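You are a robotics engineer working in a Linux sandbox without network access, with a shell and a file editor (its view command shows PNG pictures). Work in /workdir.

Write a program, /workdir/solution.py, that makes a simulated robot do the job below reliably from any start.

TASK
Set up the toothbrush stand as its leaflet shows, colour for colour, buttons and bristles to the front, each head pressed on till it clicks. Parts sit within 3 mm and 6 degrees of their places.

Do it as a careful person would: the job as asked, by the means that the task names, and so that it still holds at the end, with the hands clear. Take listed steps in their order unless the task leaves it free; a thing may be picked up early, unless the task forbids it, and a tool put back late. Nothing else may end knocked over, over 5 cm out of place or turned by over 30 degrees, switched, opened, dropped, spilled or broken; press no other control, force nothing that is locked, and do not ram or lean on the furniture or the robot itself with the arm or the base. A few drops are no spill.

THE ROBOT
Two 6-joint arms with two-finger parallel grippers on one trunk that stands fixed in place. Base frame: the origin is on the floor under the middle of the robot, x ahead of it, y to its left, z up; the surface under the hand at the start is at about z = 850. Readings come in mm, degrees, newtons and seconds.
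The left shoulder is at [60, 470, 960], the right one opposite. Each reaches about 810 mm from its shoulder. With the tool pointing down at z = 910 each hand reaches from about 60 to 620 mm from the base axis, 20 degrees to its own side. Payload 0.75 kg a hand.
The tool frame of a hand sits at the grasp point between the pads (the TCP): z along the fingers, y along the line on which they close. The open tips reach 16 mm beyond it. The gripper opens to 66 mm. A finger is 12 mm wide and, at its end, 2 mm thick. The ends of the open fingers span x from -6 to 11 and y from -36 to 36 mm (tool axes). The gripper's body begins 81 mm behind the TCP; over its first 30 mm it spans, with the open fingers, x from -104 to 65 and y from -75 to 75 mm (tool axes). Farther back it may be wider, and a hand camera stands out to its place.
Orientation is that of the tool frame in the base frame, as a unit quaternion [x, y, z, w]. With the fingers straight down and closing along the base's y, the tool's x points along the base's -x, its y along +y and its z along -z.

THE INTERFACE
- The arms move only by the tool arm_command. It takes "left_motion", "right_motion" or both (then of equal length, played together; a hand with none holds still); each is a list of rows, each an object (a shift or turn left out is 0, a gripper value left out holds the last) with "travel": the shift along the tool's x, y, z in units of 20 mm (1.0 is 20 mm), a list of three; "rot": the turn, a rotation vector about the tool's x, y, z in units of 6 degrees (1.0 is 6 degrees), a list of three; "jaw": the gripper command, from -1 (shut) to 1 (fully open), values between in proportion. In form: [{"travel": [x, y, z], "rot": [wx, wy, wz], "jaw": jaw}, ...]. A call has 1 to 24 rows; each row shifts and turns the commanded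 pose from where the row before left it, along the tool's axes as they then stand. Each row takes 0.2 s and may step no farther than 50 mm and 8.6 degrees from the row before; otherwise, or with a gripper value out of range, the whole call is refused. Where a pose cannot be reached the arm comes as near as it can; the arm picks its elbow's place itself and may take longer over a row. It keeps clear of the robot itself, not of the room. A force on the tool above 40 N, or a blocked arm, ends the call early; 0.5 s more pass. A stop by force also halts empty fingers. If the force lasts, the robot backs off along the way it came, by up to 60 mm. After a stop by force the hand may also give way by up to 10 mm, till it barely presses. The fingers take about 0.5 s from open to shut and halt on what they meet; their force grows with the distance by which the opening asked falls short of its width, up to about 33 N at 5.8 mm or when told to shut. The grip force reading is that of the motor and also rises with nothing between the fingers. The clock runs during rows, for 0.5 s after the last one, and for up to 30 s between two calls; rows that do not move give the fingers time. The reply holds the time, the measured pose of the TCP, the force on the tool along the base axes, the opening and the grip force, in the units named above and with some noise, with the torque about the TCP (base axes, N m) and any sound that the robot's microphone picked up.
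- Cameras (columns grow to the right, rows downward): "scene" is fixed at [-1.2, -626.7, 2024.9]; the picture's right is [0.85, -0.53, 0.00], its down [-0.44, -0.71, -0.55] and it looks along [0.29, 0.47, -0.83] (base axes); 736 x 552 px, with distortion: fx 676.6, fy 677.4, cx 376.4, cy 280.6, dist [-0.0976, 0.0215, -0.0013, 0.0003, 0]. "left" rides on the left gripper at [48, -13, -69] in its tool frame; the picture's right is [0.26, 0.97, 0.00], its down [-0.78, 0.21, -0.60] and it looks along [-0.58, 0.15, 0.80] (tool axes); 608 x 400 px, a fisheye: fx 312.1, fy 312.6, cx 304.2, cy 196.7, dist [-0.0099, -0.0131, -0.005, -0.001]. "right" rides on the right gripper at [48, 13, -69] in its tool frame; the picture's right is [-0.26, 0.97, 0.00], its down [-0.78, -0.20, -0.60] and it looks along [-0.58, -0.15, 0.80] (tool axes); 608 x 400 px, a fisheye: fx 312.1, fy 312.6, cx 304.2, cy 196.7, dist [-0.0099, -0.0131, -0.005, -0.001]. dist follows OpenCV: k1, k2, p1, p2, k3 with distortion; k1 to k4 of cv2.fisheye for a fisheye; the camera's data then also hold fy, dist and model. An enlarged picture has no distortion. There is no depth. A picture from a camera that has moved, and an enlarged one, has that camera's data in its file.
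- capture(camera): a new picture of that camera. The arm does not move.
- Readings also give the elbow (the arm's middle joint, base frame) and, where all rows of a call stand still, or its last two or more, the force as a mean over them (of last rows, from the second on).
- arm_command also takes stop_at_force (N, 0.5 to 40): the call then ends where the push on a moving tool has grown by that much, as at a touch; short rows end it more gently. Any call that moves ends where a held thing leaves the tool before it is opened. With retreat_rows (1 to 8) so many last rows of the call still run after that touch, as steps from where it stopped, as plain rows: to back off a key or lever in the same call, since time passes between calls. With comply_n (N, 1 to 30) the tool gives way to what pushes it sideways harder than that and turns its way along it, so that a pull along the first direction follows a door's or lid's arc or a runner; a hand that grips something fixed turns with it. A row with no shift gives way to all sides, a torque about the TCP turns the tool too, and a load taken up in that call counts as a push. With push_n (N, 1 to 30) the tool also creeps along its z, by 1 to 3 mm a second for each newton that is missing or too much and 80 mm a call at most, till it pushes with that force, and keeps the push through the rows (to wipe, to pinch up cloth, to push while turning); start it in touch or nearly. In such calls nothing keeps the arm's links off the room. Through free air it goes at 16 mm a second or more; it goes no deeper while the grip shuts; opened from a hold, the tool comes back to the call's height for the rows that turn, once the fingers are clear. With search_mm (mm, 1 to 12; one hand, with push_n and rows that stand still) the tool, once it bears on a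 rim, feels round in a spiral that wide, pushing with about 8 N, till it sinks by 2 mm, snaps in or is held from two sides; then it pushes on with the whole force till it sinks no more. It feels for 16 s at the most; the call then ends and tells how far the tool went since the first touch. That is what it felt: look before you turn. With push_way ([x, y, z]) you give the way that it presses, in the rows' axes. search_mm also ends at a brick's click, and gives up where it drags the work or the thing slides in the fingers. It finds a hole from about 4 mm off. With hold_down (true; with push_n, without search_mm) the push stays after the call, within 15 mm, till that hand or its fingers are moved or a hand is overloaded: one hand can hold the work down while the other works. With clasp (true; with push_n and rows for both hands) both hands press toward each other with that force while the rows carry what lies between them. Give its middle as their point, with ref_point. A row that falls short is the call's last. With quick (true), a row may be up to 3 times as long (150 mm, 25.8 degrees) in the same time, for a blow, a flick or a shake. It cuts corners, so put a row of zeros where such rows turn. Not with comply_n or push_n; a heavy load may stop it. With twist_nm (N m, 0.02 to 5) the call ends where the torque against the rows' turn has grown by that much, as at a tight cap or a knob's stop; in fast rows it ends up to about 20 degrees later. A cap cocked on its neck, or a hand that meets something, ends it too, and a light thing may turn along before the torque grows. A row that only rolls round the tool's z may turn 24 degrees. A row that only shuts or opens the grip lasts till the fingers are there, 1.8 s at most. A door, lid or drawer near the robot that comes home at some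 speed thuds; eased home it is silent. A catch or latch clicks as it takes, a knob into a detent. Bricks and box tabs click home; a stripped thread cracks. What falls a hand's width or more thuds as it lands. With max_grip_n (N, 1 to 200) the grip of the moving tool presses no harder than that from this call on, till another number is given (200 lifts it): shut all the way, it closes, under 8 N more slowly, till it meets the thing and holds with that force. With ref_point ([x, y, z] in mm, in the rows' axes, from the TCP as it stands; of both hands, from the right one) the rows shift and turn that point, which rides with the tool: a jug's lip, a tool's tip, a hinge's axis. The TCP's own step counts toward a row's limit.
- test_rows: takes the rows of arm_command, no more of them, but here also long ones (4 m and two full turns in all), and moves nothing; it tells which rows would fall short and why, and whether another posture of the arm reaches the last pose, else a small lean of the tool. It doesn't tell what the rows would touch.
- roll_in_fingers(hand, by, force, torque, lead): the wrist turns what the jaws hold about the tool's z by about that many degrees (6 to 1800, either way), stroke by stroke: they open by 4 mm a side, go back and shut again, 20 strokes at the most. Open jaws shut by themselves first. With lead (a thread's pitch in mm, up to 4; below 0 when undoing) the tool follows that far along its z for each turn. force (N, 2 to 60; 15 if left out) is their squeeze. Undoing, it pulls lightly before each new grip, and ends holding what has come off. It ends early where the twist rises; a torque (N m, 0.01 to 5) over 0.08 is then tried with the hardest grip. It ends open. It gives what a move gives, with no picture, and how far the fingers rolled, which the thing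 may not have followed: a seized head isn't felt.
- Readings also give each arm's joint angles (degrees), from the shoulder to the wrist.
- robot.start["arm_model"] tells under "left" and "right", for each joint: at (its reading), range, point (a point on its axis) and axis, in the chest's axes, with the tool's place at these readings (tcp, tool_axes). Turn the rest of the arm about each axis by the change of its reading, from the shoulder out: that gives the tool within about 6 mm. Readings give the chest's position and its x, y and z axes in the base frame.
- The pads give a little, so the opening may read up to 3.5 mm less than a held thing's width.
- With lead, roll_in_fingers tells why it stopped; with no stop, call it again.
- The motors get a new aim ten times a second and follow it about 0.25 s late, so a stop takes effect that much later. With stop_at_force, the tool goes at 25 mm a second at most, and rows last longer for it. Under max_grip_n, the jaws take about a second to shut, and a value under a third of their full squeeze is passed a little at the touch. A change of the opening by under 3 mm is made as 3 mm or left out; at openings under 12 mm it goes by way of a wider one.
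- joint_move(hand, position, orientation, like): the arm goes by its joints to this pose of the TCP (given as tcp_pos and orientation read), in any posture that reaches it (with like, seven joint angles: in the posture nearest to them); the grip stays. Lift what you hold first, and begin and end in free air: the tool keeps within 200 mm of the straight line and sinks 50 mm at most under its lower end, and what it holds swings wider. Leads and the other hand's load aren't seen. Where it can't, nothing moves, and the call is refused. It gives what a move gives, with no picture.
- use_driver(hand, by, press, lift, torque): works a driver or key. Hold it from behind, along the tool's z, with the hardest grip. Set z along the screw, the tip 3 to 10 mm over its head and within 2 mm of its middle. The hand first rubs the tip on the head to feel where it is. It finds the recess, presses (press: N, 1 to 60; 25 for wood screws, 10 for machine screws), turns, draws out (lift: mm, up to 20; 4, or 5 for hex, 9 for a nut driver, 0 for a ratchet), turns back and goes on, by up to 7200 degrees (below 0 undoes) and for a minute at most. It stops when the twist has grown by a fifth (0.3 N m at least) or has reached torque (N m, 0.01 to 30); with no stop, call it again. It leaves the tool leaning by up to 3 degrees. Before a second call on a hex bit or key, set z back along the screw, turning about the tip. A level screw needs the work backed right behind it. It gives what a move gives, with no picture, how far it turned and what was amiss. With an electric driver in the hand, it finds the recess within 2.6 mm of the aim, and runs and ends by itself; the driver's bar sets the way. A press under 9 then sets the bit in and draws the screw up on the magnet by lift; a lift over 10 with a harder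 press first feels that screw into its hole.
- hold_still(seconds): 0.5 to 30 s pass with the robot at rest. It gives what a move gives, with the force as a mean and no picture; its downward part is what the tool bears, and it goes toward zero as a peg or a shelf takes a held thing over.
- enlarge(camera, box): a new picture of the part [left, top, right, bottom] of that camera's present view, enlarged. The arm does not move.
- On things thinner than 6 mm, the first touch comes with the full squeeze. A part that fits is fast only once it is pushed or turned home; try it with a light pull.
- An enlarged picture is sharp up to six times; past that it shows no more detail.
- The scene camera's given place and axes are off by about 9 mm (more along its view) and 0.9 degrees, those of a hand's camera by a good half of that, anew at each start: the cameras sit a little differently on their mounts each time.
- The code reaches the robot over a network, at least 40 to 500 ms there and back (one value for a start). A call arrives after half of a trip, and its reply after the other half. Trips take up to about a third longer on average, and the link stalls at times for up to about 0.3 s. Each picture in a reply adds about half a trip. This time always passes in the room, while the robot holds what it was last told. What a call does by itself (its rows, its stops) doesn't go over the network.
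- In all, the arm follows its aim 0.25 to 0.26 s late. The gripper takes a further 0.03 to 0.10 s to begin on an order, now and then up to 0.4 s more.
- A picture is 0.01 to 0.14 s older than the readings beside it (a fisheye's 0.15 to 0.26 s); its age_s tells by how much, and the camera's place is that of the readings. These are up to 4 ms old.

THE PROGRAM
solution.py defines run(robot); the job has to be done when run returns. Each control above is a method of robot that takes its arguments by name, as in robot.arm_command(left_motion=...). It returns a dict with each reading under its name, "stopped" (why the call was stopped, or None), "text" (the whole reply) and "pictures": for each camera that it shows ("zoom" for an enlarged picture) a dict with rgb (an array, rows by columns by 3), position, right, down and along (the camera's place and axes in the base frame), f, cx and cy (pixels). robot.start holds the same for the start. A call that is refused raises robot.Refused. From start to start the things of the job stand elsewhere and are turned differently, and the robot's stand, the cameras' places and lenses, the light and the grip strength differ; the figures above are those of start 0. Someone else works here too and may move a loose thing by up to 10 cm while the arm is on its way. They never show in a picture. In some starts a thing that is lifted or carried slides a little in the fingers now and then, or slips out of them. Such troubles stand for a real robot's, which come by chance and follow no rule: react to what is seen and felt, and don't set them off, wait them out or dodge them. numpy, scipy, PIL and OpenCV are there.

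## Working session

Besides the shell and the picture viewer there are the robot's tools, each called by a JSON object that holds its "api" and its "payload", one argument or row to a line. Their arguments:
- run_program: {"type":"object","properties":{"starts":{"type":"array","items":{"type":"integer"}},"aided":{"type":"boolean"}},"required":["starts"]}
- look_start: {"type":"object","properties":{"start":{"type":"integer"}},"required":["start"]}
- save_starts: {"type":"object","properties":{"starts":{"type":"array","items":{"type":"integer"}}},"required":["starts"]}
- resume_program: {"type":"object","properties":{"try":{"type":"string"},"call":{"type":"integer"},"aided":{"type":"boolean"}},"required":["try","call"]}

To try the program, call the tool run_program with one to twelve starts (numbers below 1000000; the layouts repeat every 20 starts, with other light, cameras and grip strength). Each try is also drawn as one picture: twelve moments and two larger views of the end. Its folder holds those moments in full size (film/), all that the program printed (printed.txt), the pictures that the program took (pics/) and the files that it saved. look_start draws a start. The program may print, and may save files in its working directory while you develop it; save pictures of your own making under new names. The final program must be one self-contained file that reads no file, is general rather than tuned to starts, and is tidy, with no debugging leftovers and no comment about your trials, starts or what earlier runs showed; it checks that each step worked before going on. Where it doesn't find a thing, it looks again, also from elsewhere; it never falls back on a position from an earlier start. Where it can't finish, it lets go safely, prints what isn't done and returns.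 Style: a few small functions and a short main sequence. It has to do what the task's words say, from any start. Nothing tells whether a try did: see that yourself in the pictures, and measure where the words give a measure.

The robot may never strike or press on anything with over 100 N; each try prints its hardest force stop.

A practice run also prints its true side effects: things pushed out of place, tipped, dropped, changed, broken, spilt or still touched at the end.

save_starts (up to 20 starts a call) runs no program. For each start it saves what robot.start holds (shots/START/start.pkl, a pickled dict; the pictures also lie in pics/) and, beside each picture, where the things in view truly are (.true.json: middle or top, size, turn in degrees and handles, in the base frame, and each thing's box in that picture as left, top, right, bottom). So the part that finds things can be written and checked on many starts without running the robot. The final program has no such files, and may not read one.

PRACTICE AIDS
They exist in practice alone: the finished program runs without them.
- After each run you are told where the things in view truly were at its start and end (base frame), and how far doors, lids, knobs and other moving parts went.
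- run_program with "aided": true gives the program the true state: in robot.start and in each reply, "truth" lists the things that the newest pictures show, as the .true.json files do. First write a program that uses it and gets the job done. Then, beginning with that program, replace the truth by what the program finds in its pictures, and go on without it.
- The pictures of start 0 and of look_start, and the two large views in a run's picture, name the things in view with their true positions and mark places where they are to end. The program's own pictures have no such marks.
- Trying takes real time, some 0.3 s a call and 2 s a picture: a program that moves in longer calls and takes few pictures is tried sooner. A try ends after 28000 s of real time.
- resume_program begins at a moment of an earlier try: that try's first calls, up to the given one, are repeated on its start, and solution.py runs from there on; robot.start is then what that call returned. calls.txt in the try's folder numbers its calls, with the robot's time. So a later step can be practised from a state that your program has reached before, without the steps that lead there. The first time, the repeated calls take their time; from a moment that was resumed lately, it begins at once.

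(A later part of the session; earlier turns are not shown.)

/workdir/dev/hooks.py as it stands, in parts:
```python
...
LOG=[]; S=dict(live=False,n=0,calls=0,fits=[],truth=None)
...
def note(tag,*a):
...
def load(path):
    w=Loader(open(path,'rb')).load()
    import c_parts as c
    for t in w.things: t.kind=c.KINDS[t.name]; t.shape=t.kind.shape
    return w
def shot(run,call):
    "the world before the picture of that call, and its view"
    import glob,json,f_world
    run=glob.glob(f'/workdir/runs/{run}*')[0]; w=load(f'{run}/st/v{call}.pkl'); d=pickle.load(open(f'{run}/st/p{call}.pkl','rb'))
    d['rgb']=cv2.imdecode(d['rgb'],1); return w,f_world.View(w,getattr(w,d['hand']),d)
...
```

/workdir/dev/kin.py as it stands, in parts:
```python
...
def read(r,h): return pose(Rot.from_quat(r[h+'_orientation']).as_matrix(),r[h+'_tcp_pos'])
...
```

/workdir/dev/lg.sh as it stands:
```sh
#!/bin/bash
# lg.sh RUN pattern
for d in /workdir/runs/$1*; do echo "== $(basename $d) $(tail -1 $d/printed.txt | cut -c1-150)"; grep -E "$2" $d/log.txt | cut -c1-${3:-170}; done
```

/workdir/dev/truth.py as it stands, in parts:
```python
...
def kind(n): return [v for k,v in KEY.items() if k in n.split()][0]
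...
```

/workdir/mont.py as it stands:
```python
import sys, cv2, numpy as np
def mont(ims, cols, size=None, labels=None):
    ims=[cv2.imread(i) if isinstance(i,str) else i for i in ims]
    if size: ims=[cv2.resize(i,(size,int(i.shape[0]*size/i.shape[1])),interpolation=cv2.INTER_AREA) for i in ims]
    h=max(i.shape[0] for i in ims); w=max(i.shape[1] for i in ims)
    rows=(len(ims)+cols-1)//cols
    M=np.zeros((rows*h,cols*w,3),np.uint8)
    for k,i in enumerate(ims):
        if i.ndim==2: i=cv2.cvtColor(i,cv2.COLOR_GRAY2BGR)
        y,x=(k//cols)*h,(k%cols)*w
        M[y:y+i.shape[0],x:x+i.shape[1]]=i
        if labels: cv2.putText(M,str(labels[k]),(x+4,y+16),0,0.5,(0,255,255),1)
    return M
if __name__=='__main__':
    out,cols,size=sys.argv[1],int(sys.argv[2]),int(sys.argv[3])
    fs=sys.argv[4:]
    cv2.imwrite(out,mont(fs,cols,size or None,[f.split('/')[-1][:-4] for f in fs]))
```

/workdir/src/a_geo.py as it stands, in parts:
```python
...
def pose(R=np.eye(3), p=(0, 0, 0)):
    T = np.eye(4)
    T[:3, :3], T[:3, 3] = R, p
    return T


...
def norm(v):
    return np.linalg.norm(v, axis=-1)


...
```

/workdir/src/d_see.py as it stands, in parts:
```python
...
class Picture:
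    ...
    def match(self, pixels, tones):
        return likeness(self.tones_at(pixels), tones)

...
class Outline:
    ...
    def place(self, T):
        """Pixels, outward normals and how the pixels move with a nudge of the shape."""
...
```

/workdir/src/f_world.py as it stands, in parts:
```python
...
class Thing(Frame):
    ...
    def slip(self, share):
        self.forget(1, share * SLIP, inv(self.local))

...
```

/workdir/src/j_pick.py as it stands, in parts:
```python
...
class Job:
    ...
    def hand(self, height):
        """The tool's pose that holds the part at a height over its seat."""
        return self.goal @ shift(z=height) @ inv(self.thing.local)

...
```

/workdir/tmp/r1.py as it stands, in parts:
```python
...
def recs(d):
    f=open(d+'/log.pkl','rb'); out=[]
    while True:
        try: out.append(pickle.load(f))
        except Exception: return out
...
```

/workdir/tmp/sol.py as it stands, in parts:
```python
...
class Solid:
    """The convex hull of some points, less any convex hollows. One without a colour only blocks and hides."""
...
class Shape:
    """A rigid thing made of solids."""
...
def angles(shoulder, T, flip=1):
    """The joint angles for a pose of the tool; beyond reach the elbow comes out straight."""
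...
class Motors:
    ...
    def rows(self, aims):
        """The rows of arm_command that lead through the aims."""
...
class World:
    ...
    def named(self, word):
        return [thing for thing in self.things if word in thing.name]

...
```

```bash
cd /workdir; dev/lg.sh 043 "TRUE (cover|tube|head|floss)" 150 | sed -E 's/ at \[[^]]*\]//; s/est \[[^]]*\]/est/; s/ tilt 0//; s/ age 0//; s/TRUE //' | awk '/^==/{printf "\n%s ", $2; next}{printf "%s; ", $0}' | sed 's/ yaw//g; s/ | est//g'; echo; grep -E "\] turn " runs/043*/log.txt | awk '{d=$(NF-2); if ((d>6||d<-6) && $(NF-1)-$NF>5) print}' | awk -F'[][]' '$2>200' | grep -v "cover" | cut -c10-80 | tr '\n' ';' | sed 's/\/log.txt:/ /g; s/turn //g; s/\.0//g' | cut -c1-2500
```

```text
043_start40 [652] head -1 0.9; [710] head 3 tilt 1 3.3; [767] head 3 5.7; [837] cover -8 tilt 3 -7.7; [859] cover -1 tilt 4 -0.9; [905] cover 1 tilt 2 1.8; [954] cover 4 tilt 4 4.4; [1049] tube 5 5.6; [1081] tube 5 6.0; [1114] tube 6 6.8; [1172] floss 1 0.8; 
043_start46 [619] head -2 tilt 1 -0.7; [688] head -2 0.7; [757] head 1 tilt 1 0.5; [882] cover 3 tilt 2 3.0; [964] cover -2 tilt 6 -1.6; [987] cover -1 tilt 7 -1.0; [1011] cover -1 tilt 4 -0.4; [1052] cover 0 tilt 2 0.0; [1141] tube 2 1.4; [1185] floss 1 0.6; 
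043_start49 [625] head 4 5.0; [679] head 1 tilt 1 -0.8; [736] head 1 1.1; [850] cover 1 tilt 6 0.6; [875] cover -2 tilt 1 -2.1; 
043_start50 [826] head 0 tilt 1 0.9; [877] head 2 2.0; [934] head 2 1.3; [1022] cover -2 tilt 3 -2.2; [1068] cover 4 tilt 6 3.2; [1089] cover 2 tilt 7 1.3; [1110] cover 2 tilt 4 1.3; [1153] cover 9 tilt 4 8.5; [1175] cover 6 5.4; [1267] tube 0 2.3; [1313] floss 0 0.6; 
043_start51 [488] head 6 tilt 1 4.3; [590] head 0 tilt 1 1.9; [693] head 0 3.4; [828] cover -3 tilt 4 -2.3; [848] cover 0 tilt 4 0.2; [868] cover 0 tilt 3 0.1; [944] cover 0 tilt 8 0.5; [969] cover 0 tilt 7 0.5; [991] cover 0 tilt 4 0.1; [1076] cover 1 tilt 7 1.7; [1100] cover 0 tilt 2 0.3; [1183] tube 0 2.9; [1221] floss 0 2.3; 
043_start52 [612] head -2 tilt 1 -3.1; [671] head -1 -1.5; [730] head -1 -1.3; [880] cover 3 tilt 1 3.3; [934] cover -1 tilt 5 -1.2; [961] cover -2 tilt 6 -1.0; [983] cover -2 tilt 3 -1.2; [1063] cover 0 tilt 4 0.8; [1161] tube 10 11.5; [1193] tube 6 8.4; [1220] tube 5 7.8; [1325] floss 0 0.3; 
043_start54 [729] head -29 1.3; [788] head -3 -4.5; [850] head 8 tilt 1 7.7; [965] cover 1 0.8; 
043_start55 [494] head -4 tilt 1 -0.8; [555] head -4 -3.7; [616] head 2 tilt 1 2.5; [725] cover -3 tilt 5 -1.8; [748] cover -8 tilt 3 -5.7; [794] cover -3 tilt 6 -2.4; [814] cover -2 tilt 3 -1.0; [857] cover 0 tilt 1 0.2; [947] tube -2 1.0; [1021] floss 0 -2.3; 
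start40 [403] black handle -28 18 4;start40 [767] head 8 31 11;start40 [1043] tube 80 14 -0;start40 [1043] tube -80 121 30;start40 [1069] tube 8 39 9;start40 [1099] tube -20 51 13;start40 [1107] tube 8 81 57;start46 [311] white handle 8 9 2;start46 [360] black handle -8 17 5;start46 [649] head 16 58 51;start46 [653] head -20 61 49;start46 [764] head -8 34 22;start46 [791] head -12 27 14;start46 [793] head 12 55 39;start49 [312] pink handle -8 11 4;start49 [328] white handle 20 11 3;start49 [593] head -8 66 21;start49 [772] head -8 48 30;start49 [774] head 40 24 18;start50 [570] black handle -32 15 3;start50 [609] black handle -60 13 2;start50 [940] head -8 26 7;start50 [1261] tube -12 77 40;start50 [1261] tube 8 74 23;start51 [245] black handle -24 18 4;start51 [661] head 8 49 32;start52 [319] white handle 24 9 3;start52 [612] head -8 66 24;start52 [696] head 20 49 43;start52 [696] head -20 44 17;start52 [736] head -8 37 14;start54 [383] black handle -28 18 5;start54 [696] head -24 49 13;start54 [699] head -172 29 23;start54 [699] head 164 49 12;start54 [850] head 8 66 52;start54 [850] head -8 40 12;start54 [865] head -8 48 23;start54 [867] head -164 31 22;start55 [207] white handle 24 12 2;start55 [250] black handle -32 17 5;start55 [583] head -172 32 23;start55 [583] head 168 55 13;
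```

```bash
cd /workdir; for s in 40 50 55 51; do echo "== $s"; awk '/plan cover/{on=1} /plan cup/{on=0} on && /plan|rel |END|AGAIN/' runs/043_start$s/log.txt | awk '/rel /{r=$0; next} /END/{print p; print; next} {print} {p=r}' >/dev/null; awk '/plan cover/{on=1} /plan cup/{on=0} on{ if(/plan/) print substr($0,1,70); if(/ rel /){a=b; b=$0} if(/END/){sub(/.*rel/,"",a); e=$0; sub(/cover True False/,"",e); print "   before",a," ",e} }' runs/043_start$s/log.txt; done | cut -c1-150
```

```text
== 40
[799] plan cover right 0.6 (((0, 17, 40, 180), (1, 17, 40, 180)), 0)
   before  [ 0.3 -0.5  3.1  0.1 -0.8  0.9]   [837] END  [ 0.1  0.6  0.2  2.7  0.2 -6.6]
   before  [ 0.5  0.5  1.7  0.9  0.6 -7.4]   [859] END  [ 0.5  1.2  0.1  3.8 -0.5  0.2]
[865] plan cover right 0.3 (((0, 17, 35, 180), (1, 17, 35, 180)), 0)
   before  [ 0.2  0.2  0.7  0.5 -0.9  0.2]   [905] END  [-0.8  0.9  0.4  1.5  0.   0.5]
[910] plan cover right 0.4 (((0, 17, 20, 90), (1, 17, 20, 180)), 90)
   before  [-0.4 -0.5  1.7  1.   0.   0.6]   [954] END  [ 1.  -0.5  0.   0.3 -3.4  3. ]
== 50
[983] plan cover right 0.8 (((0, 17, 45, 90), (1, 17, 45, 180)), 90)
   before  [ 0.1 -1.3  1.3 -0.6  0.3 -1.2]   [1022] END  [ 1.1  0.1  0.3 -0.  -2.8 -1.1]
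[1029] plan cover right 1.3 (((0, 17, 40, 90), (1, 17, 40, 90)), 0)
   before  [-0.5 -0.1  2.1 -0.6 -0.1  0.7]   [1068] END  [-0.2  1.4  0.1  5.5 -0.1  2.3]
   before  [0.3 3.2 2.2 5.  0.2 1.6]   [1089] END  [-0.5  0.9  1.   7.2 -0.1  0.5]
   before  [-0.2  1.5  0.7  7.3 -0.3  0.4]   [1110] END  [-0.3  1.6  0.3  4.2 -0.1  0.4]
[1115] plan cover right 1.7 (((0, 17, 20, 270), (1, 17, 20, 90)), 180)
   before  [ 0.4 -0.3  2.4 -0.   0.1  0.3]   [1153] END  [ 0.8 -0.9 -0.1 -3.8 -0.3  5.9]
   before  [-0.1 -1.2  2.2 -5.5  0.4  2.7]   [1175] END  [-0.3 -1.3  0.2 -0.5 -0.4  2.5]
== 55
[691] plan cover right 0.4 (((0, 17, 35, 0), (1, 17, 35, 90)), 90)
   before  [-0.3  1.5  1.3 -0.5  0.7  1.8]   [725] END  [ 1.3  1.6  0.1 -0.1 -4.9  0. ]
   before  [ 2.2  2.   0.2 -0.8 -6.4 -1.3]   [748] END  [ 0.8  1.2  0.3  0.7 -3.4 -3.4]
[755] plan cover right 0.3 (((0, 17, 25, 0), (1, 17, 25, 180)), 180)
   before  [ 0.8  0.7  1.2 -0.3 -0.3  0.8]   [794] END  [ 0.7 -1.5  0.2 -6.6 -0.1 -0.2]
   before  [ 0.9 -0.8  0.1 -2.   0.7 -1.4]   [814] END  [ 1.8 -1.   0.2 -2.8 -0.3  1.2]
[818] plan cover right 0.6 (((0, 17, 20, 90), (1, 17, 20, 180)), 90)
   before  [0.5 0.1 2.  0.2 0.1 0.2]   [857] END  [ 0.8  0.5  0.5  0.8 -1.1 -0. ]
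== 51
[748] plan cover right 3.7 (((0, 17, 50, 180), (1, 17, 50, 180)), 0)
   before  [-1.5  0.4  0.8 -1.6 -2.1 -0.3]   [828] END  [-2.3  0.7  0.3  3.   0.6 -2.8]
   before  [-2.7  0.1  0.3 -0.6  1.3 -2.4]   [848] END  [-1.2  1.2  0.2  4.2  1.  -0.2]
   before  [-1.5  0.5  0.5  1.9  1.2 -0.2]   [868] END  [-0.1  1.   0.3  2.6  0.7 -0.3]
[875] plan cover right 1.0 (((0, 17, 40, 90), (1, 17, 40, 180)), 90)
[887] plan cover right 1.7 (((0, 17, 40, 180), (1, 17, 40, 180)), 0)
   before  [-0.9 -0.9  1.7 -0.7 -0.3  0.3]   [944] END  [-1.4  1.3  0.3  6.6  0.   0.2]
   before  [-0.5  1.2  2.9 -0.3  0.5 -0.5]   [969] END  [-1.7  1.4 -0.1  6.7 -0.7  0.3]
   before  [-2.3  0.8  0.4  1.3  0.6 -1.1]   [991] END  [-0.7  1.3  0.1  4.2 -0.  -0.3]
[995] plan cover right 1.4 (((0, 17, 10, 270), (1, 17, 10, 0)), 90)
[1036] plan cover right 0.2 (((0, 17, 35, 270), (1, 17, 35, 180)), 270
   before  [ 0.8 -1.1  0.4  0.3  0.7  0.7]   [1076] END  [-1.4 -1.2  0.2 -0.2  6.6  0.4]
   before  [-0.  -0.9  0.8  0.1  0.4 -0. ]   [1100] END  [-1.   0.8  0.2 -0.2  1.7 -0.9]
```

```bash
cd /workdir; awk -F'[][]' '$2>=1036 && $2<=1083' runs/043_start40/log.txt | sed -E 's/(base|bar|cove|flos|cup|head|blueR|yellR|greeR|whitH|blacH|pinkH) [0-9.]+\/[0-9.]+\/s[0-9.]+\/z[0-9]+ ?//g' | cut -c1-150 | grep -v "TRUE"; grep "plan tube" runs/043*/log.txt | cut -c10-120
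```

```text
[1036] lower [ -0.4   0.  -10. ] [ -0.6  -0.1 -13. ]
[1036] down [ 0.6 -0.1  2.5 -0.3  0.6 -0.9] [-1.3  1.8  1.4]
[1037]   spy tube [279, -9, 935] y-88 t1 d22
[1037] view 306 r tube .84/.43/s.6/z3 
[1038] slid tube 0.75 0.95 0.89 [ 1.6  2.6  0.4  1.6 -1.1  2.5]
[1038] view 307 l tube .75/.48/s.3/z3 
[1038] rel [ 2.1  1.5  2.2  1.5 -0.5  0.1]
[1039] view 308 r tube .81/.53/s.7/z3 
[1040] slid tube 0.56 0.93 1.0 [ 2.5  2.1 -0.5  0.3 -0.6  0.6]
[1040] view 309 l tube .56/.69/s.3/z3 
[1040] rel [ 3.   2.9  1.1  2.   0.2 -2.9]
[1040] turn tube 8.0 12.0 8.0
[1040] turn tube 0.0 104.0 41.0
[1041]   go [280.  -9. 913.] miss [ 1.9  0.2 -1.2] dq [ 0.11  0.46 -0.36  0.54  0.82 -0.31] F [-2. -5. -2.] w 27.7 contact
[1042]   spy tube [281, -6, 934] y-85 t2 d4
[1042] view 310 r tube .81/.52/s.7/z5 
[1043] slid tube 0.47 0.94 1.0 [ 3.6  1.6 -0.6 -0.7 -1.4  3.8]
[1043] view 311 l tube .47/.56/s.4/z2 
[1043] rel [ 1.1  2.5  0.3 -0.5 -1.3  1.5]
[1043] turn tube 80.0 14.0 -0.0
[1043] slid tube 0.52 0.6 1.03 [-4.2 -3.6 -0.8 -3.5  4.3 -9.4]
[1043] turn tube -80.0 121.0 30.0
[1044]   go [282.  -9. 911.] miss [1.1 0.2 0.8] dq [-0.14 -0.02 -0.07 -0.29 -0.05  0.28] F [-1. -3. -0.] w 27.7 contact
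[1046]   go [254. -38. 940.] miss [1.4 5.2 2.3] dq [ 0.13  0.61 -1.02 -0.3   0.38  0.19] F [ 2.  5. -2.] w 44.9 
[1047] view 312 r tube .52/.50/s.8/z4 tube .94/.68/s.4/z0 tube .90/.62/s.9/z1 
[1048] view 313 r tube .95/.81/s.5/z1 
[1049] view 314 l tube .83/.68/s.4/z2 
[1049] rel [-0.6 -0.4  0.3 -0.5 -0.   5.6]
[1049] turn tube 0.0 169.0 82.0
[1049] turn tube 0.0 68.0 34.0
[1049] END tube True False [-0.6 -0.4  0.3 -0.5 -0.   5.6]
[1051]   go [ 254.  489. 1189.] miss [-2.8 -2.1 -0.5] dq [-0.77 -0.66  0.53  0.26 -0.05 -0.33] F [-1. -2. -1.] w 36.3 
[1053]   go [255. -37. 936.] miss [0.4 5.7 3.7] dq [ 0.21  0.4  -1.14  0.51  0.22 -0.54] F [ 1.  2. -1.] w 44.9 
[1054] view 315 r tube .91/.71/s.9/z1 
[1055]   go [268. -24. 923.] miss [0.8 1.5 0.4] dq [-0.02  0.21 -0.47  0.78  0.   -0.85] F [-1. -4.  1.] w 44.9 
[1056] view 316 r tube .94/.62/s.9/z1 
[1057]   go [281. -11. 910.] miss [ 0.9  0.8 -0.4] dq [-0.04  0.21 -0.33  0.63  0.02 -0.65] F [-2. -4.  0.] w 44.9 
[1058]   go [281. -11. 910.] miss [0.8 1.4 1.4] dq [-0.07  0.03 -0.38  0.55 -0.13 -0.35] F [ 1.  4. -3.] w 44.9 
[1059]   go [281. -11. 910.] miss [-0.2  1.6  1. ] dq [ 0.04  0.08  0.   -1.65  0.08  1.81] F [2. 4. 1.] w 44.9 
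[1060]   go [281. -11. 910.] miss [-0.1  0.4 -0.1] dq [-0.03  0.03  0.03 -0.62 -0.1   0.11] F [ 0.  1. -3.] w 44.9 
[1061] grip 28.1 30.8
[1063]   go [183. 117. 950.] miss [ 3.6  1.5 -3.6] dq [ 0.54  0.58 -0.09 -0.36 -0.02  0.48] F [ 0. -1. -2.] w 36.3 
[1064] view 317 r tube .85/.42/s.6/z4 
[1065] slid tube 0.73 0.77 1.71 [-0.7 -1.3 -5.6 -0.2  0.2  2.6]
[1065] view 318 l tube .73/.59/s.2/z3 
[1065] rel [-0.8 -0.4  1.8 -0.9  0.5 -0.5]
[1066]   go [281. -11. 911.] miss [0.7 0.3 1. ] dq [-0.06 -0.07 -0.27  1.11 -0.1  -1.07] F [-0.  1.  0.] w 27.7 contact
[1067]   go [181. 117. 949.] miss [ 3.5 -0.1  0.2] dq [ 0.49  0.29 -0.23  0.11  0.24  0.03] F [1. 1. 1.] w 36.3 
[1068] view 319 r tube .83/.54/s.7/z4 
[1069] slid tube 0.66 0.8 0.97 [ 0.7 -0.5 -0.3 -1.1  0.6 -1.6]
[1069] view 320 l tube .66/.79/s.3/z4 
[1069] rel [ 1.1  0.3  0.9  0.3  0.7 -1.6]
[1069] turn tube 8.0 39.0 9.0
[1069] turn tube 0.0 53.0 39.0
[1070]   go [281. -10. 912.] miss [ 1.3 -1.5 -0.9] dq [-0.22 -0.02  0.2  -0.24 -0.08  0.02] F [-1. -4.  0.] w 27.7 contact
[1071]   spy tube [281, -9, 934] y-89 t0 d2
[1071] view 321 r tube .79/.57/s.7/z5 tube .80/.51/s.7/z3 
[1072] slid tube 0.72 0.81 0.98 [ 0.6 -0.1 -0.1 -0.9  0.4 -0.5]
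[1072] view 322 l tube .72/.79/s.3/z2 
[1072] rel [ 0.   1.5  0.6  0.4  0.4 -3.8]
[1072] turn tube 0.0 96.0 33.0
[1072] turn tube 4.0 49.0 37.0
[1073]   go [281. -11. 911.] miss [0.4 0.2 0.1] dq [ 0.14  0.12 -0.2   0.72  0.41  0.13] F [ 1.  5. -0.] w 27.7 contact
[1074]   spy tube [280, -8, 934] y-85 t1 d1
[1074] view 323 r tube .83/.52/s.7/z1 
[1075] slid tube 0.68 0.78 0.99 [ 0.5 -0.5 -0.2 -1.   0.6 -1.5]
[1075] view 324 l tube .68/.79/s.3/z4 
[1075] rel [-0.5 -0.1  0.6 -0.5  0.3 -0.6]
[1075] turn tube 0.0 110.0 37.0
[1075] turn tube 4.0 58.0 29.0
[1076]   go [282. -11. 911.] miss [-0.2 -0.   0.3] dq [ 0.07 -0.02  0.11 -0.65  0.17  0.5 ] F [0. 1. 0.] w 27.7 contact
[1078]   go [253. -41. 940.] miss [0.3 0.5 0.1] dq [ 0.09  0.15 -0.04 -0.6   0.28  0.81] F [ 2.  4. -2.] w 44.9 
[1079] view 325 r tube .94/.71/s.9/z2 
[1080] view 326 r tube .95/.91/s.5/z1 
[1081] view 327 l tube .76/.76/s.3/z1 
[1081] rel [ 0.3 -0.4  0.5 -0.5 -0.   6. ]
[1081] turn tube 0.0 193.0 103.0
[1081] turn tube 0.0 83.0 30.0
[1081] END tube True False [ 0.3 -0.4  0.5 -0.5 -0.   6. ]
[1083]   go [ 254.  489. 1190.] miss [-1.8 -1.8  0.4] dq [-0.58 -0.43  0.2   0.12  0.02 -0.39] F [-1.  2. -2.] w 36.3 
start40/log.txt:[1001] plan tube right 3.3 (((0, 29, 55, 130), (1, 29, 55, 130)), 0)
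start46/log.txt:[1098] plan tube right 5.4 (((0, 29, 60, 80), (1, 29, 60, 80)), 0)
start50/log.txt:[1224] plan tube right 2.9 (((0, 29, 60, 110), (1, 29, 60, 110)), 0)
start51/log.txt:[1143] plan tube right 0.8 (((0, 29, 50, 290), (1, 29, 50, 110)), 180)
start52/log.txt:[1108] plan tube right 3.1 (((0, 29, 40, 120), (1, 29, 40, 120)), 0)
start55/log.txt:[905] plan tube right 0.8 (((0, 29, 50, 110), (1, 29, 50, 110)), 0)
```

```bash
cd /workdir; d=runs/043_start40/ov; python mont.py tmp/m.png 3 480 $d/306.jpg $d/307.jpg $d/321.jpg $d/322.jpg $d/326.jpg $d/327.jpg
```

```text
(no output)
```

View /workdir/tmp/m.png

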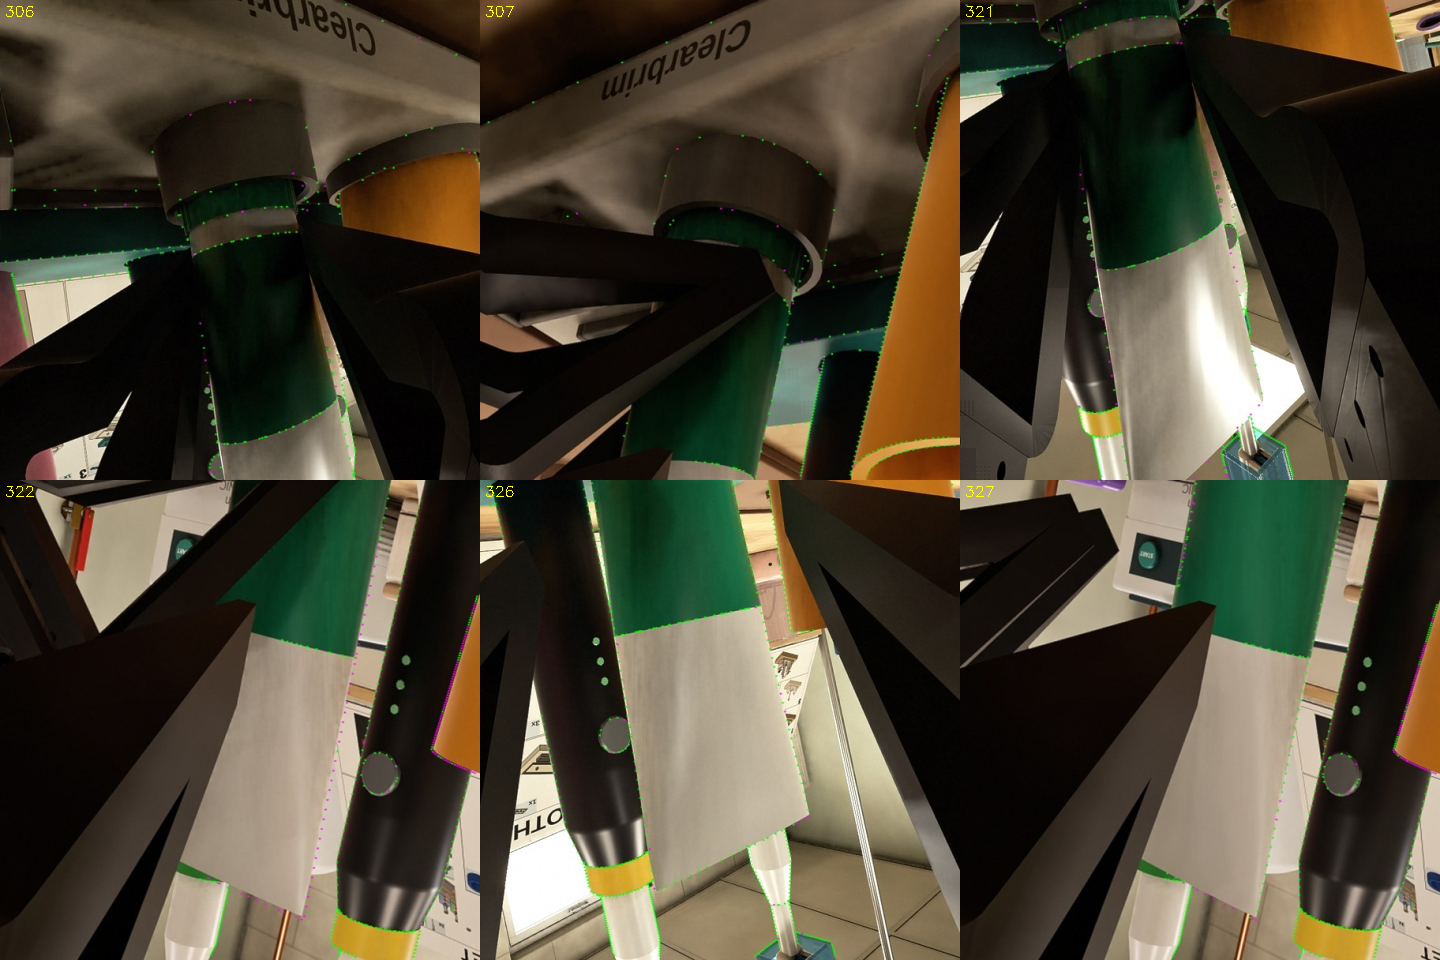

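```bash
cd /workdir; for k in cup tube floss cover; do echo -n "$k: "; for f in runs/043*/log.txt; do awk -v k="plan $k" 'index($0,k){on=1} on&&/\] grip/{printf "%s ",$3; exit}' $f; done; echo; done
cat > tmp/q1.py <<'E'
import sys; sys.path[:0]=['/workdir/dev','/workdir/src']
import hooks,glob,pickle,os
from k_main import *
def squashed(shape,M):
    return Shape(*[Solid(s.points@M,s.colour,[h.points@M for h in s.holes],creases=s.sharp.any()) for s in shape.solids])
word=sys.argv[1]; grid=[(sy,sx) for sy in (1,.96,.92,.88,.84) for sx in (1,1.04,1.08)]; R=[]
for d in sorted(glob.glob('/workdir/runs/043*')):
    L=open(d+'/log.txt').read().splitlines(); st=[l for l in L if 'plan '+word in l]
    if not st: continue
    c0=int(st[0][1:].split(']')[0]); n=0; res=[]
    for c in range(c0+10,c0+50):
        if not os.path.exists(f'{d}/st/v{c}.pkl') or n>=6: continue
        w,v=hooks.shot(os.path.basename(d),c); t=w.named(word)[0]; arm=next((a for a in (w.left,w.right) if a.held is t),None)
        if not arm: continue
        n+=1; t.slip(.4); y=t.local[1,:3]*(1,1,0); y/=norm(y); x=np.cross(y,UP); row=[]
        for sy,sx in grid:
            t.shape=squashed(t.kind.shape,sy*np.outer(y,y)+sx*np.outer(x,x)+np.outer(UP,UP)); f,_=v.fit(t); row.append((f.edges,np.trace(f.information[:3,:3]) if f.length else 0))
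        row=np.array(row); res.append(row[:,1]/max(row[:,1].max(),1e-9)*row[:,0]); hooks.LOG.clear(); width=arm.width
    print(os.path.basename(d),width,grid[np.mean(res,0).argmax()]); R+=res
np.set_printoptions(precision=2); print(np.mean(R,0).reshape(5,3))
E
export OMP_NUM_THREADS=1 OPENBLAS_NUM_THREADS=1; python tmp/q1.py tube > tmp/o1 & python tmp/q1.py cup > tmp/o2; wait; cat tmp/o1 tmp/o2
```

```text
cup: 49.9 49.7 49.9 50.0 51.3 49.9 
tube: 28.1 29.7 28.4 28.4 29.1 28.6 
floss: 17.2 17.3 17.1 41.0 17.1 17.1 
cover: 20.7 20.5 20.3 20.5 20.5 20.5 20.2 20.6 
043_start40 27.7 (0.92, 1)
043_start46 29.2 (0.92, 1)
043_start50 28.5 (0.92, 1)
043_start51 28.1 (0.92, 1)
043_start52 28.9 (0.92, 1.04)
043_start55 28.2 (0.92, 1)
[[0.68 0.65 0.62]
 [0.78 0.73 0.71]
 [0.88 0.81 0.74]
 [0.7  0.62 0.59]
 [0.58 0.52 0.49]]
043_start40 49.9 (1, 1)
043_start46 49.7 (1, 1)
043_start50 50.3 (1, 1)
043_start51 50.0 (1, 1)
043_start52 51.3 (1, 1)
043_start55 49.8 (1, 1)
[[0.92 0.69 0.61]
 [0.63 0.53 0.51]
 [0.54 0.39 0.37]
 [0.45 0.31 0.34]
 [0.39 0.27 0.28]]
```

```bash
cd /workdir; for s in 46 51 52; do echo "== $s"; awk '/plan cover/{on=1} /plan cup/{on=0} on{ if(/plan/) print substr($0,1,75); if(/ rel /){a=b; b=$0} if(/ lower /){l2=l;l=$0} if(/ down /){d=$0} if(/AGAIN/){ n=split(l,p,"] "); sub(/.*rel/,"",a); bb=b; sub(/.*rel/,"",bb); print $1, "rel",a,bb, "| n",n, p[n-1]"]", p[n]; } }' runs/043_start$s/log.txt; done | sed -E 's/ +/ /g' | cut -c1-170; grep -E "AGAIN" -B1 runs/043_start51/log.txt | grep -v -- "--" | cut -c1-200 | head -4
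```

```text
== 46
[809] plan cover right 0.7 (((0, 17, 45, 90), (1, 17, 45, 180)), 90)
[841] rel [ 0.9 -6.3 27.6 -0.8 -0.2 -1.4] | n 8 [-1. 1.6 -0.8] [-1.3 2.1 -0.8]
[859] rel [ 0.9 -6.3 27.6 -0.8 -0.2 -1.4] [-2.1 -2.8 30.1 -0.8 0.8 -0.8] | n 9 [ 0.2 2.4 -1. ] [-0.8 2.9 -1.3]
[889] plan cover right 2.9 (((0, 17, 30, 90), (1, 17, 30, 180)), 90)
[921] rel [ 1. 1.9 0.3 0.3 -1.1 -0.1] [ 1. -2.1 21.6 0.4 -0.7 -0.5] | n 5 [ 0.4 -0.2 -0.3] [ 0.4 0.2 -0.3]
[939] rel [ 1. -2.1 21.6 0.4 -0.7 -0.5] [-0.9 -5. 29.8 0.1 0. 0.4] | n 9 [-0.1 0.4 -1.2] [ 0. 0.9 -1.7]
[1015] plan cover right 2.6 (((0, 17, 20, 270), (1, 17, 20, 180)), 270)
== 51
[748] plan cover right 3.7 (((0, 17, 50, 180), (1, 17, 50, 180)), 0)
[777] rel [ 1.8 2. 22. 0.2 -0.8 0.7] | n 5 [0.8 0. 0.1] [-1. 0.5 -0.1]
[791] rel [ 1.8 2. 22. 0.2 -0.8 0.7] [ 2.7 1.2 21.7 -0.6 -0.4 0.2] | n 5 [-0.2 -0.3 0. ] [ 0.1 -0. -0.1]
[806] rel [ 2.7 1.2 21.7 -0.6 -0.4 0.2] [ 6.7 -1.5 28.7 -0.4 -1. 1.3] | n 8 [ 0.2 1.1 -0.6] [-0.7 1.6 -0.8]
[875] plan cover right 1.0 (((0, 17, 40, 90), (1, 17, 40, 180)), 90)
[887] plan cover right 1.7 (((0, 17, 40, 180), (1, 17, 40, 180)), 0)
[918] rel [-0.1 1. 0.3 2.6 0.7 -0.3] [ 2.2 0.9 27.8 0.2 0.9 1.1] | n 7 [ 0.4 -0.8 -1. ] [ 0.9 -0.2 -1.2]
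[995] plan cover right 1.4 (((0, 17, 10, 270), (1, 17, 10, 0)), 90)
[1036] plan cover right 0.2 (((0, 17, 35, 270), (1, 17, 35, 180)), 270)
== 52
[787] plan cover right 1.6 (((0, 17, 45, 90), (1, 17, 45, 180)), 90)
[820] rel [ 1.6 -2.3 23.7 0.1 -0.2 -1.1] | n 6 [ 0.5 -0.1 -0.4] [-0.4 0.7 -0.5]
[835] rel [ 1.6 -2.3 23.7 0.1 -0.2 -1.1] [-0.2 -2.3 29.8 -1.5 0.3 -0.7] | n 7 [-0.2 1. 0.1] [0.2 1.2 0.1]
[858] rel [-11.5 -12.3 33.5 -4. 1.2 -0.3] [ 0.1 3. 22.1 -0.8 -3.4 -1.4] | n 2 [856] lower [0.6 2.5 2.9]
[887] plan cover right 0.4 (((0, 17, 40, 0), (1, 17, 40, 180)), 180)
[987] plan cover right 0.4 (((0, 17, 25, 90), (1, 17, 25, 180)), 90)
[1019] rel [ 0.8 -1.2 0.2 -2.9 0.2 -0.9] [-1.6 -3.2 27. -0.3 -0.7 -0.1] | n 7 [ 0.2 -0.9 -0.7] [ 0.1 0.3 -0.8]
[1036] rel [-1.6 -3.2 27. -0.3 -0.7 -0.1] [-1.7 -3.1 29.7 0.8 0.1 -0. ] | n 9 [-0.2 -0.2 -0.5] [ 0.6 -0.2 -0.4]
[777] lower [-0.1 -2.   0.2] [ 0.4 -1.   0.1] [0.8 0.  0.1] [-1.   0.5 -0.1]
[777] AGAIN
[791] lower [-0.5 -2.   0.2] [ 0.2 -1.6 -0. ] [-0.2 -0.3  0. ] [ 0.1 -0.  -0.1]
[791] AGAIN
```

```bash
cd /workdir; f(){ awk -F'[][]' -v a=$2 -v b=$3 '$2>=a && $2<=b' runs/043_start$1/log.txt | sed -E 's/(base|bar|tube|flos|cup|blueR|yellR|greeR) [0-9.]+\/[0-9.]+\/s[0-9.]+\/z[0-9]+ ?//g; s/\/[0-9.]+\/s[0-9.]+\/z/z/g' | cut -c1-190 | grep -vE "TRUE|spy"; }; f 51 763 791; f 52 848 858
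```

```text
[764]   go [ 209.  134. 1204.] miss [-2.   0.6 -2.3] dq [-0.19 -0.24  0.57 -0.35 -0.09  0.36] F [-0. -2.  1.] w 41.9 
[765] view 253 r head .87z1 cove .99z1
[766] view 254 l head .67z1 head .83z1 head .54z1 cove 1.00z1 
[767]   go [ 345.  111. 1142.] miss [-0.9  0.2 -4.5] dq [ 0.06 -0.25  1.16  0.14 -0.37 -0.52] F [6. 9. 4.] w 20.5 
[771] lower [-7.3 -2.2 11.2] [-4.7 -2.3 14.7] [-1.7 -2.4 10.6] [-0.2 -2.   1.8]
[772] view 255 r head .90z2 cove .96z3
[773] view 256 l head .51z4 cove .93z3
[773] rel [ 1.8  2.  22.   0.2 -0.8  0.7]
[777] lower [-0.1 -2.   0.2] [ 0.4 -1.   0.1] [0.8 0.  0.1] [-1.   0.5 -0.1]
[777] AGAIN
[778]   go [ 344.  111. 1151.] miss [-2.  1. -1.] dq [ 0.07 -0.25  0.77  0.57 -0.43 -0.6 ] F [-5. -8. -6.] w 20.5 
[779]   go [ 210.  137. 1205.] miss [-1.   1.3  1.3] dq [-0.11 -0.36  0.1  -0.13  0.   -0.1 ] F [-1. -1. -0.] w 41.9 
[780] view 257 r head .89z1 cove 1.00z2
[781] view 258 l head .60z1 head .79z1 head .69z1 cove 1.00z1 
[782]   go [ 344.  112. 1142.] miss [-0.2  0.6 -3.5] dq [ 0.02  0.24  0.09  0.06  0.09 -0.11] F [5. 7. 2.] w 20.5 
[785] lower [-5.2 -2.7 12.9] [-3.8 -3.  10.5] [-1.7 -3.   0.7]
[786] view 259 r head .93z2 cove .95z3
[787] view 260 l head .42z2 cove .94z2
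[787] rel [ 2.7  1.2 21.7 -0.6 -0.4  0.2]
[791] lower [-0.5 -2.   0.2] [ 0.2 -1.6 -0. ] [-0.2 -0.3  0. ] [ 0.1 -0.  -0.1]
[791] AGAIN
[855] lower [-14.3  -0.4  10.7] [-14.3  -0.4  10.7] [-13.5  -0.8   8.4] [-11.7  -0.6   4.9] [-9.2 -1.3  3.2] [-7.  -1.7  3.2] [-4.2 -0.5  2.8] [-3.7 -0.4  3. ] [-2.8 -0.1  2.9] [-0.3  0.4  2
[856] lower [0.6 2.5 2.9]
[856] down [-1.3  2.2 24.6 -0.9 -1.  -1.3] [ 3.7  3.9 13.9]
[857] slid cover 0.43 0.94 0.98 [ 0.9  2.2 -1.   0.8 -1.4 -0. ]
[857] view 256 r head .73z6 cove .43z4
[858] view 257 l head .32z2 cove .90z1
[858] rel [ 0.1  3.  22.1 -0.8 -3.4 -1.4]
[858] AGAIN
```

```bash
cd /workdir; cat > tmp/f1.py <<'E'
import sys; sys.path[:0]=['/workdir/dev','/workdir/src','/workdir/tmp']
import hooks,glob,pickle,os
from k_main import *
from r1 import recs
np.set_printoptions(precision=2,suppress=True,linewidth=200)
ALL={}
for d in sorted(glob.glob('/workdir/runs/043*')):
    R=recs(d)
    for hand in('left','right'):
        c0=min(int(os.path.basename(f)[1:-4]) for f in glob.glob(d+'/st/v*.pkl')); w=hooks.load(f'{d}/st/v{c0}.pkl'); m=getattr(w,hand); A=m.place(m.aim); rows=[]
        for n,(name,kw,r) in enumerate(R):
            if n<c0: continue
            if name=='joint_move' and kw['hand']==hand: A=pose(Rotation.from_quat(kw['orientation']).as_matrix(),kw['position']); m.note(r)
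            if name!='arm_command' or hand+'_motion' not in kw: continue
            qs=[angles(m.shoulder,A)]; q0=m.q
            for row in kw[hand+'_motion']:
                A=A@pose(rot(np.array(row.get('rot',[0,0,0]))*6*DEG),np.array(row.get('travel',[0,0,0]))*20.); qs.append(angles(m.shoulder,A))
            m.note(r); qs=np.array(qs)
            if r['stopped'] or len(qs)<4 or np.abs(qs[-1]-qs[-2]).max()>1e-9: continue
            last=qs[-1]-qs[max(len(qs)-6,0)]; ok=(np.abs(m.q-q0)>1*DEG)&(np.sign(last)==np.sign(m.q-q0))&(np.abs(last)>.5*DEG)
            rows.append((n,np.where(ok,np.sign(last),0),(qs[-1]+m.sag(m.q)-m.q)/DEG,m.q,m.sag(m.q)/DEG))
        ALL[d[-2:],hand]=rows; S=np.array([r[1] for r in rows]); Lg=np.array([r[2] for r in rows]); out=[]
        for j in range(6):
            a,b=Lg[S[:,j]>0,j],Lg[S[:,j]<0,j]; f=(np.median(a)-np.median(b))/2; res=np.r_[a-np.median(a),b-np.median(b)]
            out.append((f,1.48*np.median(np.abs(res))))
        out=np.array(out); print(d[-2:],hand[0],len(rows),'fric',out[:,0],'res',out[:,1])
pickle.dump(ALL,open('/workdir/tmp/f1.pkl','wb'))
E
python tmp/f1.py
```

```text
40 l 265 fric [0.26 0.53 0.45 0.04 0.02 0.15] res [0.36 0.33 0.36 0.19 0.27 0.39]
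40 r 262 fric [0.29 0.42 0.48 0.12 0.08 0.24] res [0.25 0.47 0.5  0.45 0.31 0.51]
46 l 230 fric [0.33 0.41 0.45 0.06 0.12 0.26] res [0.36 0.38 0.5  0.3  0.37 0.37]
46 r 317 fric [ 0.18  0.48  0.4  -0.03  0.13  0.34] res [0.25 0.71 0.52 0.43 0.41 0.61]
49 l 314 fric [0.15 0.53 0.44 0.1  0.01 0.18] res [0.25 0.35 0.35 0.24 0.31 0.32]
49 r 772 fric [0.34 0.65 0.54 0.3  0.18 0.37] res [0.21 0.59 1.45 0.33 0.63 0.52]
50 l 265 fric [0.34 0.39 0.4  0.04 0.11 0.24] res [0.39 0.51 0.65 0.35 0.37 0.41]
50 r 331 fric [ 0.23  0.52  0.42 -0.02  0.09  0.24] res [0.3  0.37 0.57 0.36 0.37 0.61]
51 l 258 fric [0.21 0.52 0.46 0.09 0.08 0.2 ] res [0.3  0.3  0.35 0.34 0.5  0.46]
51 r 330 fric [0.27 0.58 0.43 0.04 0.09 0.19] res [0.17 0.38 0.53 0.35 0.37 0.37]
52 l 287 fric [0.18 0.53 0.46 0.07 0.11 0.22] res [0.22 0.37 0.34 0.25 0.28 0.4 ]
52 r 334 fric [0.22 1.81 1.46 0.48 0.53 0.22] res [0.44 4.06 8.49 1.57 2.45 2.31]
54 l 375 fric [0.36 0.49 0.24 0.05 0.02 0.23] res [0.3  0.4  0.59 0.22 0.48 0.38]
54 r 712 fric [0.31 0.55 0.39 0.19 0.2  0.3 ] res [0.27 0.48 1.2  0.34 1.07 0.55]
55 l 182 fric [ 0.19  0.52  0.21  0.01  0.   -0.07] res [0.29 0.34 0.5  0.35 0.34 0.37]
55 r 287 fric [0.32 0.6  0.34 0.23 0.07 0.34] res [0.27 0.42 0.45 0.46 0.34 0.62]
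```

```bash
cd /workdir; cat > tmp/f2.py <<'E'
import sys; sys.path[:0]=['/workdir/dev','/workdir/src','/workdir/tmp']
import hooks,glob,pickle,os
from k_main import *
np.set_printoptions(precision=1,suppress=True,linewidth=200)
ALL=pickle.load(open('/workdir/tmp/f1.pkl','rb'))
for s,h in (('52','right'),('49','right'),('51','right')):
    rows=ALL[s,h]; print(s,h); d=f'/workdir/runs/043_start{s}/st/'; marks=np.array(sorted(int(os.path.basename(f)[1:-4]) for f in glob.glob(d+'v*.pkl')))
    for c in np.array_split(np.arange(len(rows)),12):
        n=rows[c[len(c)//2]][0]; w=hooks.load(d+f'v{marks[np.abs(marks-n).argmin()]}.pkl')
        print('  ',n,np.median([rows[i][2] for i in c],0),'bias',getattr(w,h).bias/DEG)
E
python tmp/f2.py; grep -c '!!.*stopped' runs/043*/log.txt
```

```text
52 right
   408 [-0.3  0.1 -0.   0.2  0.  -0.2] bias [-0.3  0.   0.2  0.2 -0.1 -0.2]
   601 [-0.1  0.1  0.6  0.2 -0.   0.1] bias [-0.1 -0.3 -0.1  0.1  0.2 -0.1]
   662 [-0.   0.4  0.6  0.2 -0.1  0.3] bias [-0.2 -0.2  0.1  0.1 -0.1 -0. ]
   720 [-0.1  0.3  1.1  0.1 -0.3  0.3] bias [-0.2 -0.1  0.3  0.4 -0.4 -0.5]
   824 [-0.2 -0.2  0.6  0.  -0.  -0.5] bias [-0.2 -0.1 -0.3 -0.  -0.   0.1]
   864 [-0.3  3.5 -4.7  1.5  1.3 -0.3] bias [-0.5  0.7 -0.9  0.3  0.9  0.4]
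   937 [ -0.4  12.6 -24.5   1.1  11.1   4.4] bias [-0.9  1.  -0.2  1.2 -0.6 -1.1]
   1024 [ -0.4  17.8 -34.4   2.2  16.3   4.3] bias [-0.8  0.8  0.1  1.7 -0.2 -1.2]
   1074 [ -0.3   7.6 -16.6   3.3   3.6  -5.2] bias [-0.4  0.8  0.1  1.3 -1.3 -0.8]
   1144 [-1.3  3.9 -8.5  8.4  3.4 -9.1] bias [-0.2  1.5 -0.7  1.   0.2 -0.8]
   1258 [ 0.4  3.6 -7.6 -1.8  3.   4.2] bias [ 0.2  2.3 -0.9 -0.   0.1 -0.5]
   1301 [ 0.5  4.5 -7.6 -2.7  3.2  4.8] bias [-0.5  1.2  0.   1.3  1.1 -1.8]
49 right
   580 [ 0.2  0.1 -0.1 -0.1  0.3  0.3] bias [ 0.1 -0.3 -0.1  0.1  0.1  0.2]
   715 [ 0.2  0.5  0.1 -0.1  0.   0.2] bias [ 0.2  0.  -0.2  0.1 -0.2  0.2]
   914 [ 0.4  0.2  0.3 -0.1 -0.2  0.7] bias [ 0.1  0.1 -0.2  0.1 -0.   0.2]
   1010 [0.4 0.5 0.1 0.3 0.2 0.4] bias [ 0.2  0.2 -0.6 -0.2  0.3  0.3]
   1120 [ 0.4  1.6 -1.9 -0.1  0.7  0.1] bias [ 0.1  0.9 -1.4  0.   0.8 -0.4]
   1218 [ 0.4  0.9 -0.6 -0.  -0.1  0. ] bias [ 0.4  0.6 -1.7  0.3  0.2 -0. ]
   1326 [ 0.5  0.9 -1.1 -0.5  0.1  0.3] bias [ 0.1  0.8 -2.  -0.3  0.5  0.7]
   1436 [ 0.3  1.  -1.7 -0.5  0.2  0.7] bias [ 0.2  0.5 -1.  -0.3  0.3  1. ]
   1534 [ 0.5  0.9 -0.4 -0.4 -0.4  0.4] bias [ 0.3  0.3 -1.7 -0.1 -0.   0.6]
   1646 [ 0.4  0.8 -0.4 -0.5 -0.3  0.5] bias [ 0.2  0.2 -0.9 -0.6 -0.2  0.6]
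   1756 [ 0.4  1.2 -1.4 -0.5  0.3  0.6] bias [ 0.3  0.1 -0.3  0.1  0.1  0.6]
   1847 [ 0.6  0.8 -1.1 -0.4  0.1  0.6] bias [ 0.2  1.4 -2.6 -0.4  0.7  1. ]
51 right
   162 [ 0.  -0.1  0.5  0.1 -0.1  0. ] bias [-0.2 -0.2  0.4  0.1 -0.3 -0.1]
   520 [ 0.1  0.3  0.4  0.2 -0.2 -0. ] bias [ 0.1 -0.2  0.  -0.  -0.1  0.1]
   577 [ 0.2 -0.4  0.6 -0.1 -0.  -0.1] bias [ 0.1 -0.7  0.1 -0.   0.   0.1]
   631 [ 0.4  0.2  0.5 -0.1  0.1  0.5] bias [ 0.1 -0.5  0.1 -0.   0.   0.3]
   689 [0.1 0.1 0.8 0.2 0.2 0.3] bias [-0.  -0.4  0.3  0.2 -0.   0. ]
   789 [ 0.2 -0.  -0.2 -0.2  0.5  0.1] bias [ 0.  -0.3 -0.4  0.   0.5  0.4]
   850 [ 0.1  0.1 -0.6 -0.1  0.5  0.3] bias [-0.  -0.4 -0.3 -0.1  0.4  0.5]
   917 [ 0.2 -0.1 -0.   0.2  0.1  0.1] bias [-0.  -0.4 -0.1  0.2  0.3  0.3]
   999 [ 0.2 -0.  -0.   0.4  0.   0.2] bias [-0.1 -0.4 -0.2  0.2  0.2  0.4]
   1056 [ 0.2 -0.2 -0.2  0.2  0.2  0.1] bias [ 0.  -0.3 -0.4  0.4  0.1  0. ]
   1127 [ 0.2  0.5 -0.7  0.5  0.1 -0.3] bias [ 0.1 -0.1 -0.9  0.6  0.1 -0.4]
   1197 [ 0.2  0.5 -0.3  0.3 -0.1  0.1] bias [ 0.1 -0.  -0.4  0.5 -0.2  0.2]
runs/043_start40/log.txt:1
runs/043_start46/log.txt:2
runs/043_start49/log.txt:0
runs/043_start50/log.txt:3
runs/043_start51/log.txt:0
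runs/043_start52/log.txt:0
runs/043_start54/log.txt:0
runs/043_start55/log.txt:0
```

```bash
cd /workdir; cat > tmp/a1.py <<'E'
import sys; sys.path[:0]=['/workdir/dev','/workdir/src']
import hooks,glob,re,os,collections
from k_main import *
T=collections.defaultdict(list)
for d in sorted(sum((glob.glob('/workdir/runs/%s*'%r) for r in sys.argv[1:]),[])):
    L=[l for l in open(d+'/log.txt').read().splitlines() if re.match(r'\[\d+\] (rel|lower|AGAIN|END|plan|LOST|MARK)',l)]; tries=0
    for i,l in enumerate(L[:-2]):
        w=l.split()
        if w[1]=='plan': tries=0
        if w[1]=='rel' and L[i-1].split()[1]=='lower' and L[i+1].split()[1]=='lower' and (L[i-2].split()[1]!='lower'):
            c=int(w[0][1:-1]); W=hooks.load(f'{d}/st/v{c}.pkl'); arm=W.left if W.left.held else W.right
            if not arm.held or arm.held.name=='cover' and d[-2:] in('49','54') and c>900: continue
            nxt=next(x.split()[1] for x in L[i+1:]+['x END'] if x.split()[1] in('AGAIN','END','plan','MARK'))
            T[arm.held.name.split()[-1]].append((arm.q[2]/DEG,nxt=='AGAIN'))
for k,v in T.items():
    v=np.array(v); print('%-7s'%k,*['%d-%d: %d/%d'%(a,b,v[(v[:,0]>=a)&(v[:,0]<b),1].sum(),((v[:,0]>=a)&(v[:,0]<b)).sum()) for a,b in((0,35),(35,45),(45,60),(60,80),(80,180))],sep='   ')
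E
python tmp/a1.py 042 043
```

```text
bar       0-35: 0/0   35-45: 0/0   45-60: 0/2   60-80: 0/5   80-180: 0/10
handle    0-35: 0/0   35-45: 1/3   45-60: 8/21   60-80: 5/24   80-180: 0/8
ring      0-35: 0/0   35-45: 0/1   45-60: 0/16   60-80: 0/17   80-180: 0/9
head      0-35: 0/0   35-45: 0/1   45-60: 0/20   60-80: 1/13   80-180: 3/15
cover     0-35: 8/12   35-45: 5/13   45-60: 3/18   60-80: 0/9   80-180: 2/4
cup       0-35: 0/0   35-45: 0/0   45-60: 0/4   60-80: 0/7   80-180: 0/1
tube      0-35: 0/0   35-45: 0/0   45-60: 0/0   60-80: 0/0   80-180: 0/12
floss     0-35: 0/0   35-45: 0/0   45-60: 0/0   60-80: 0/0   80-180: 7/19
```

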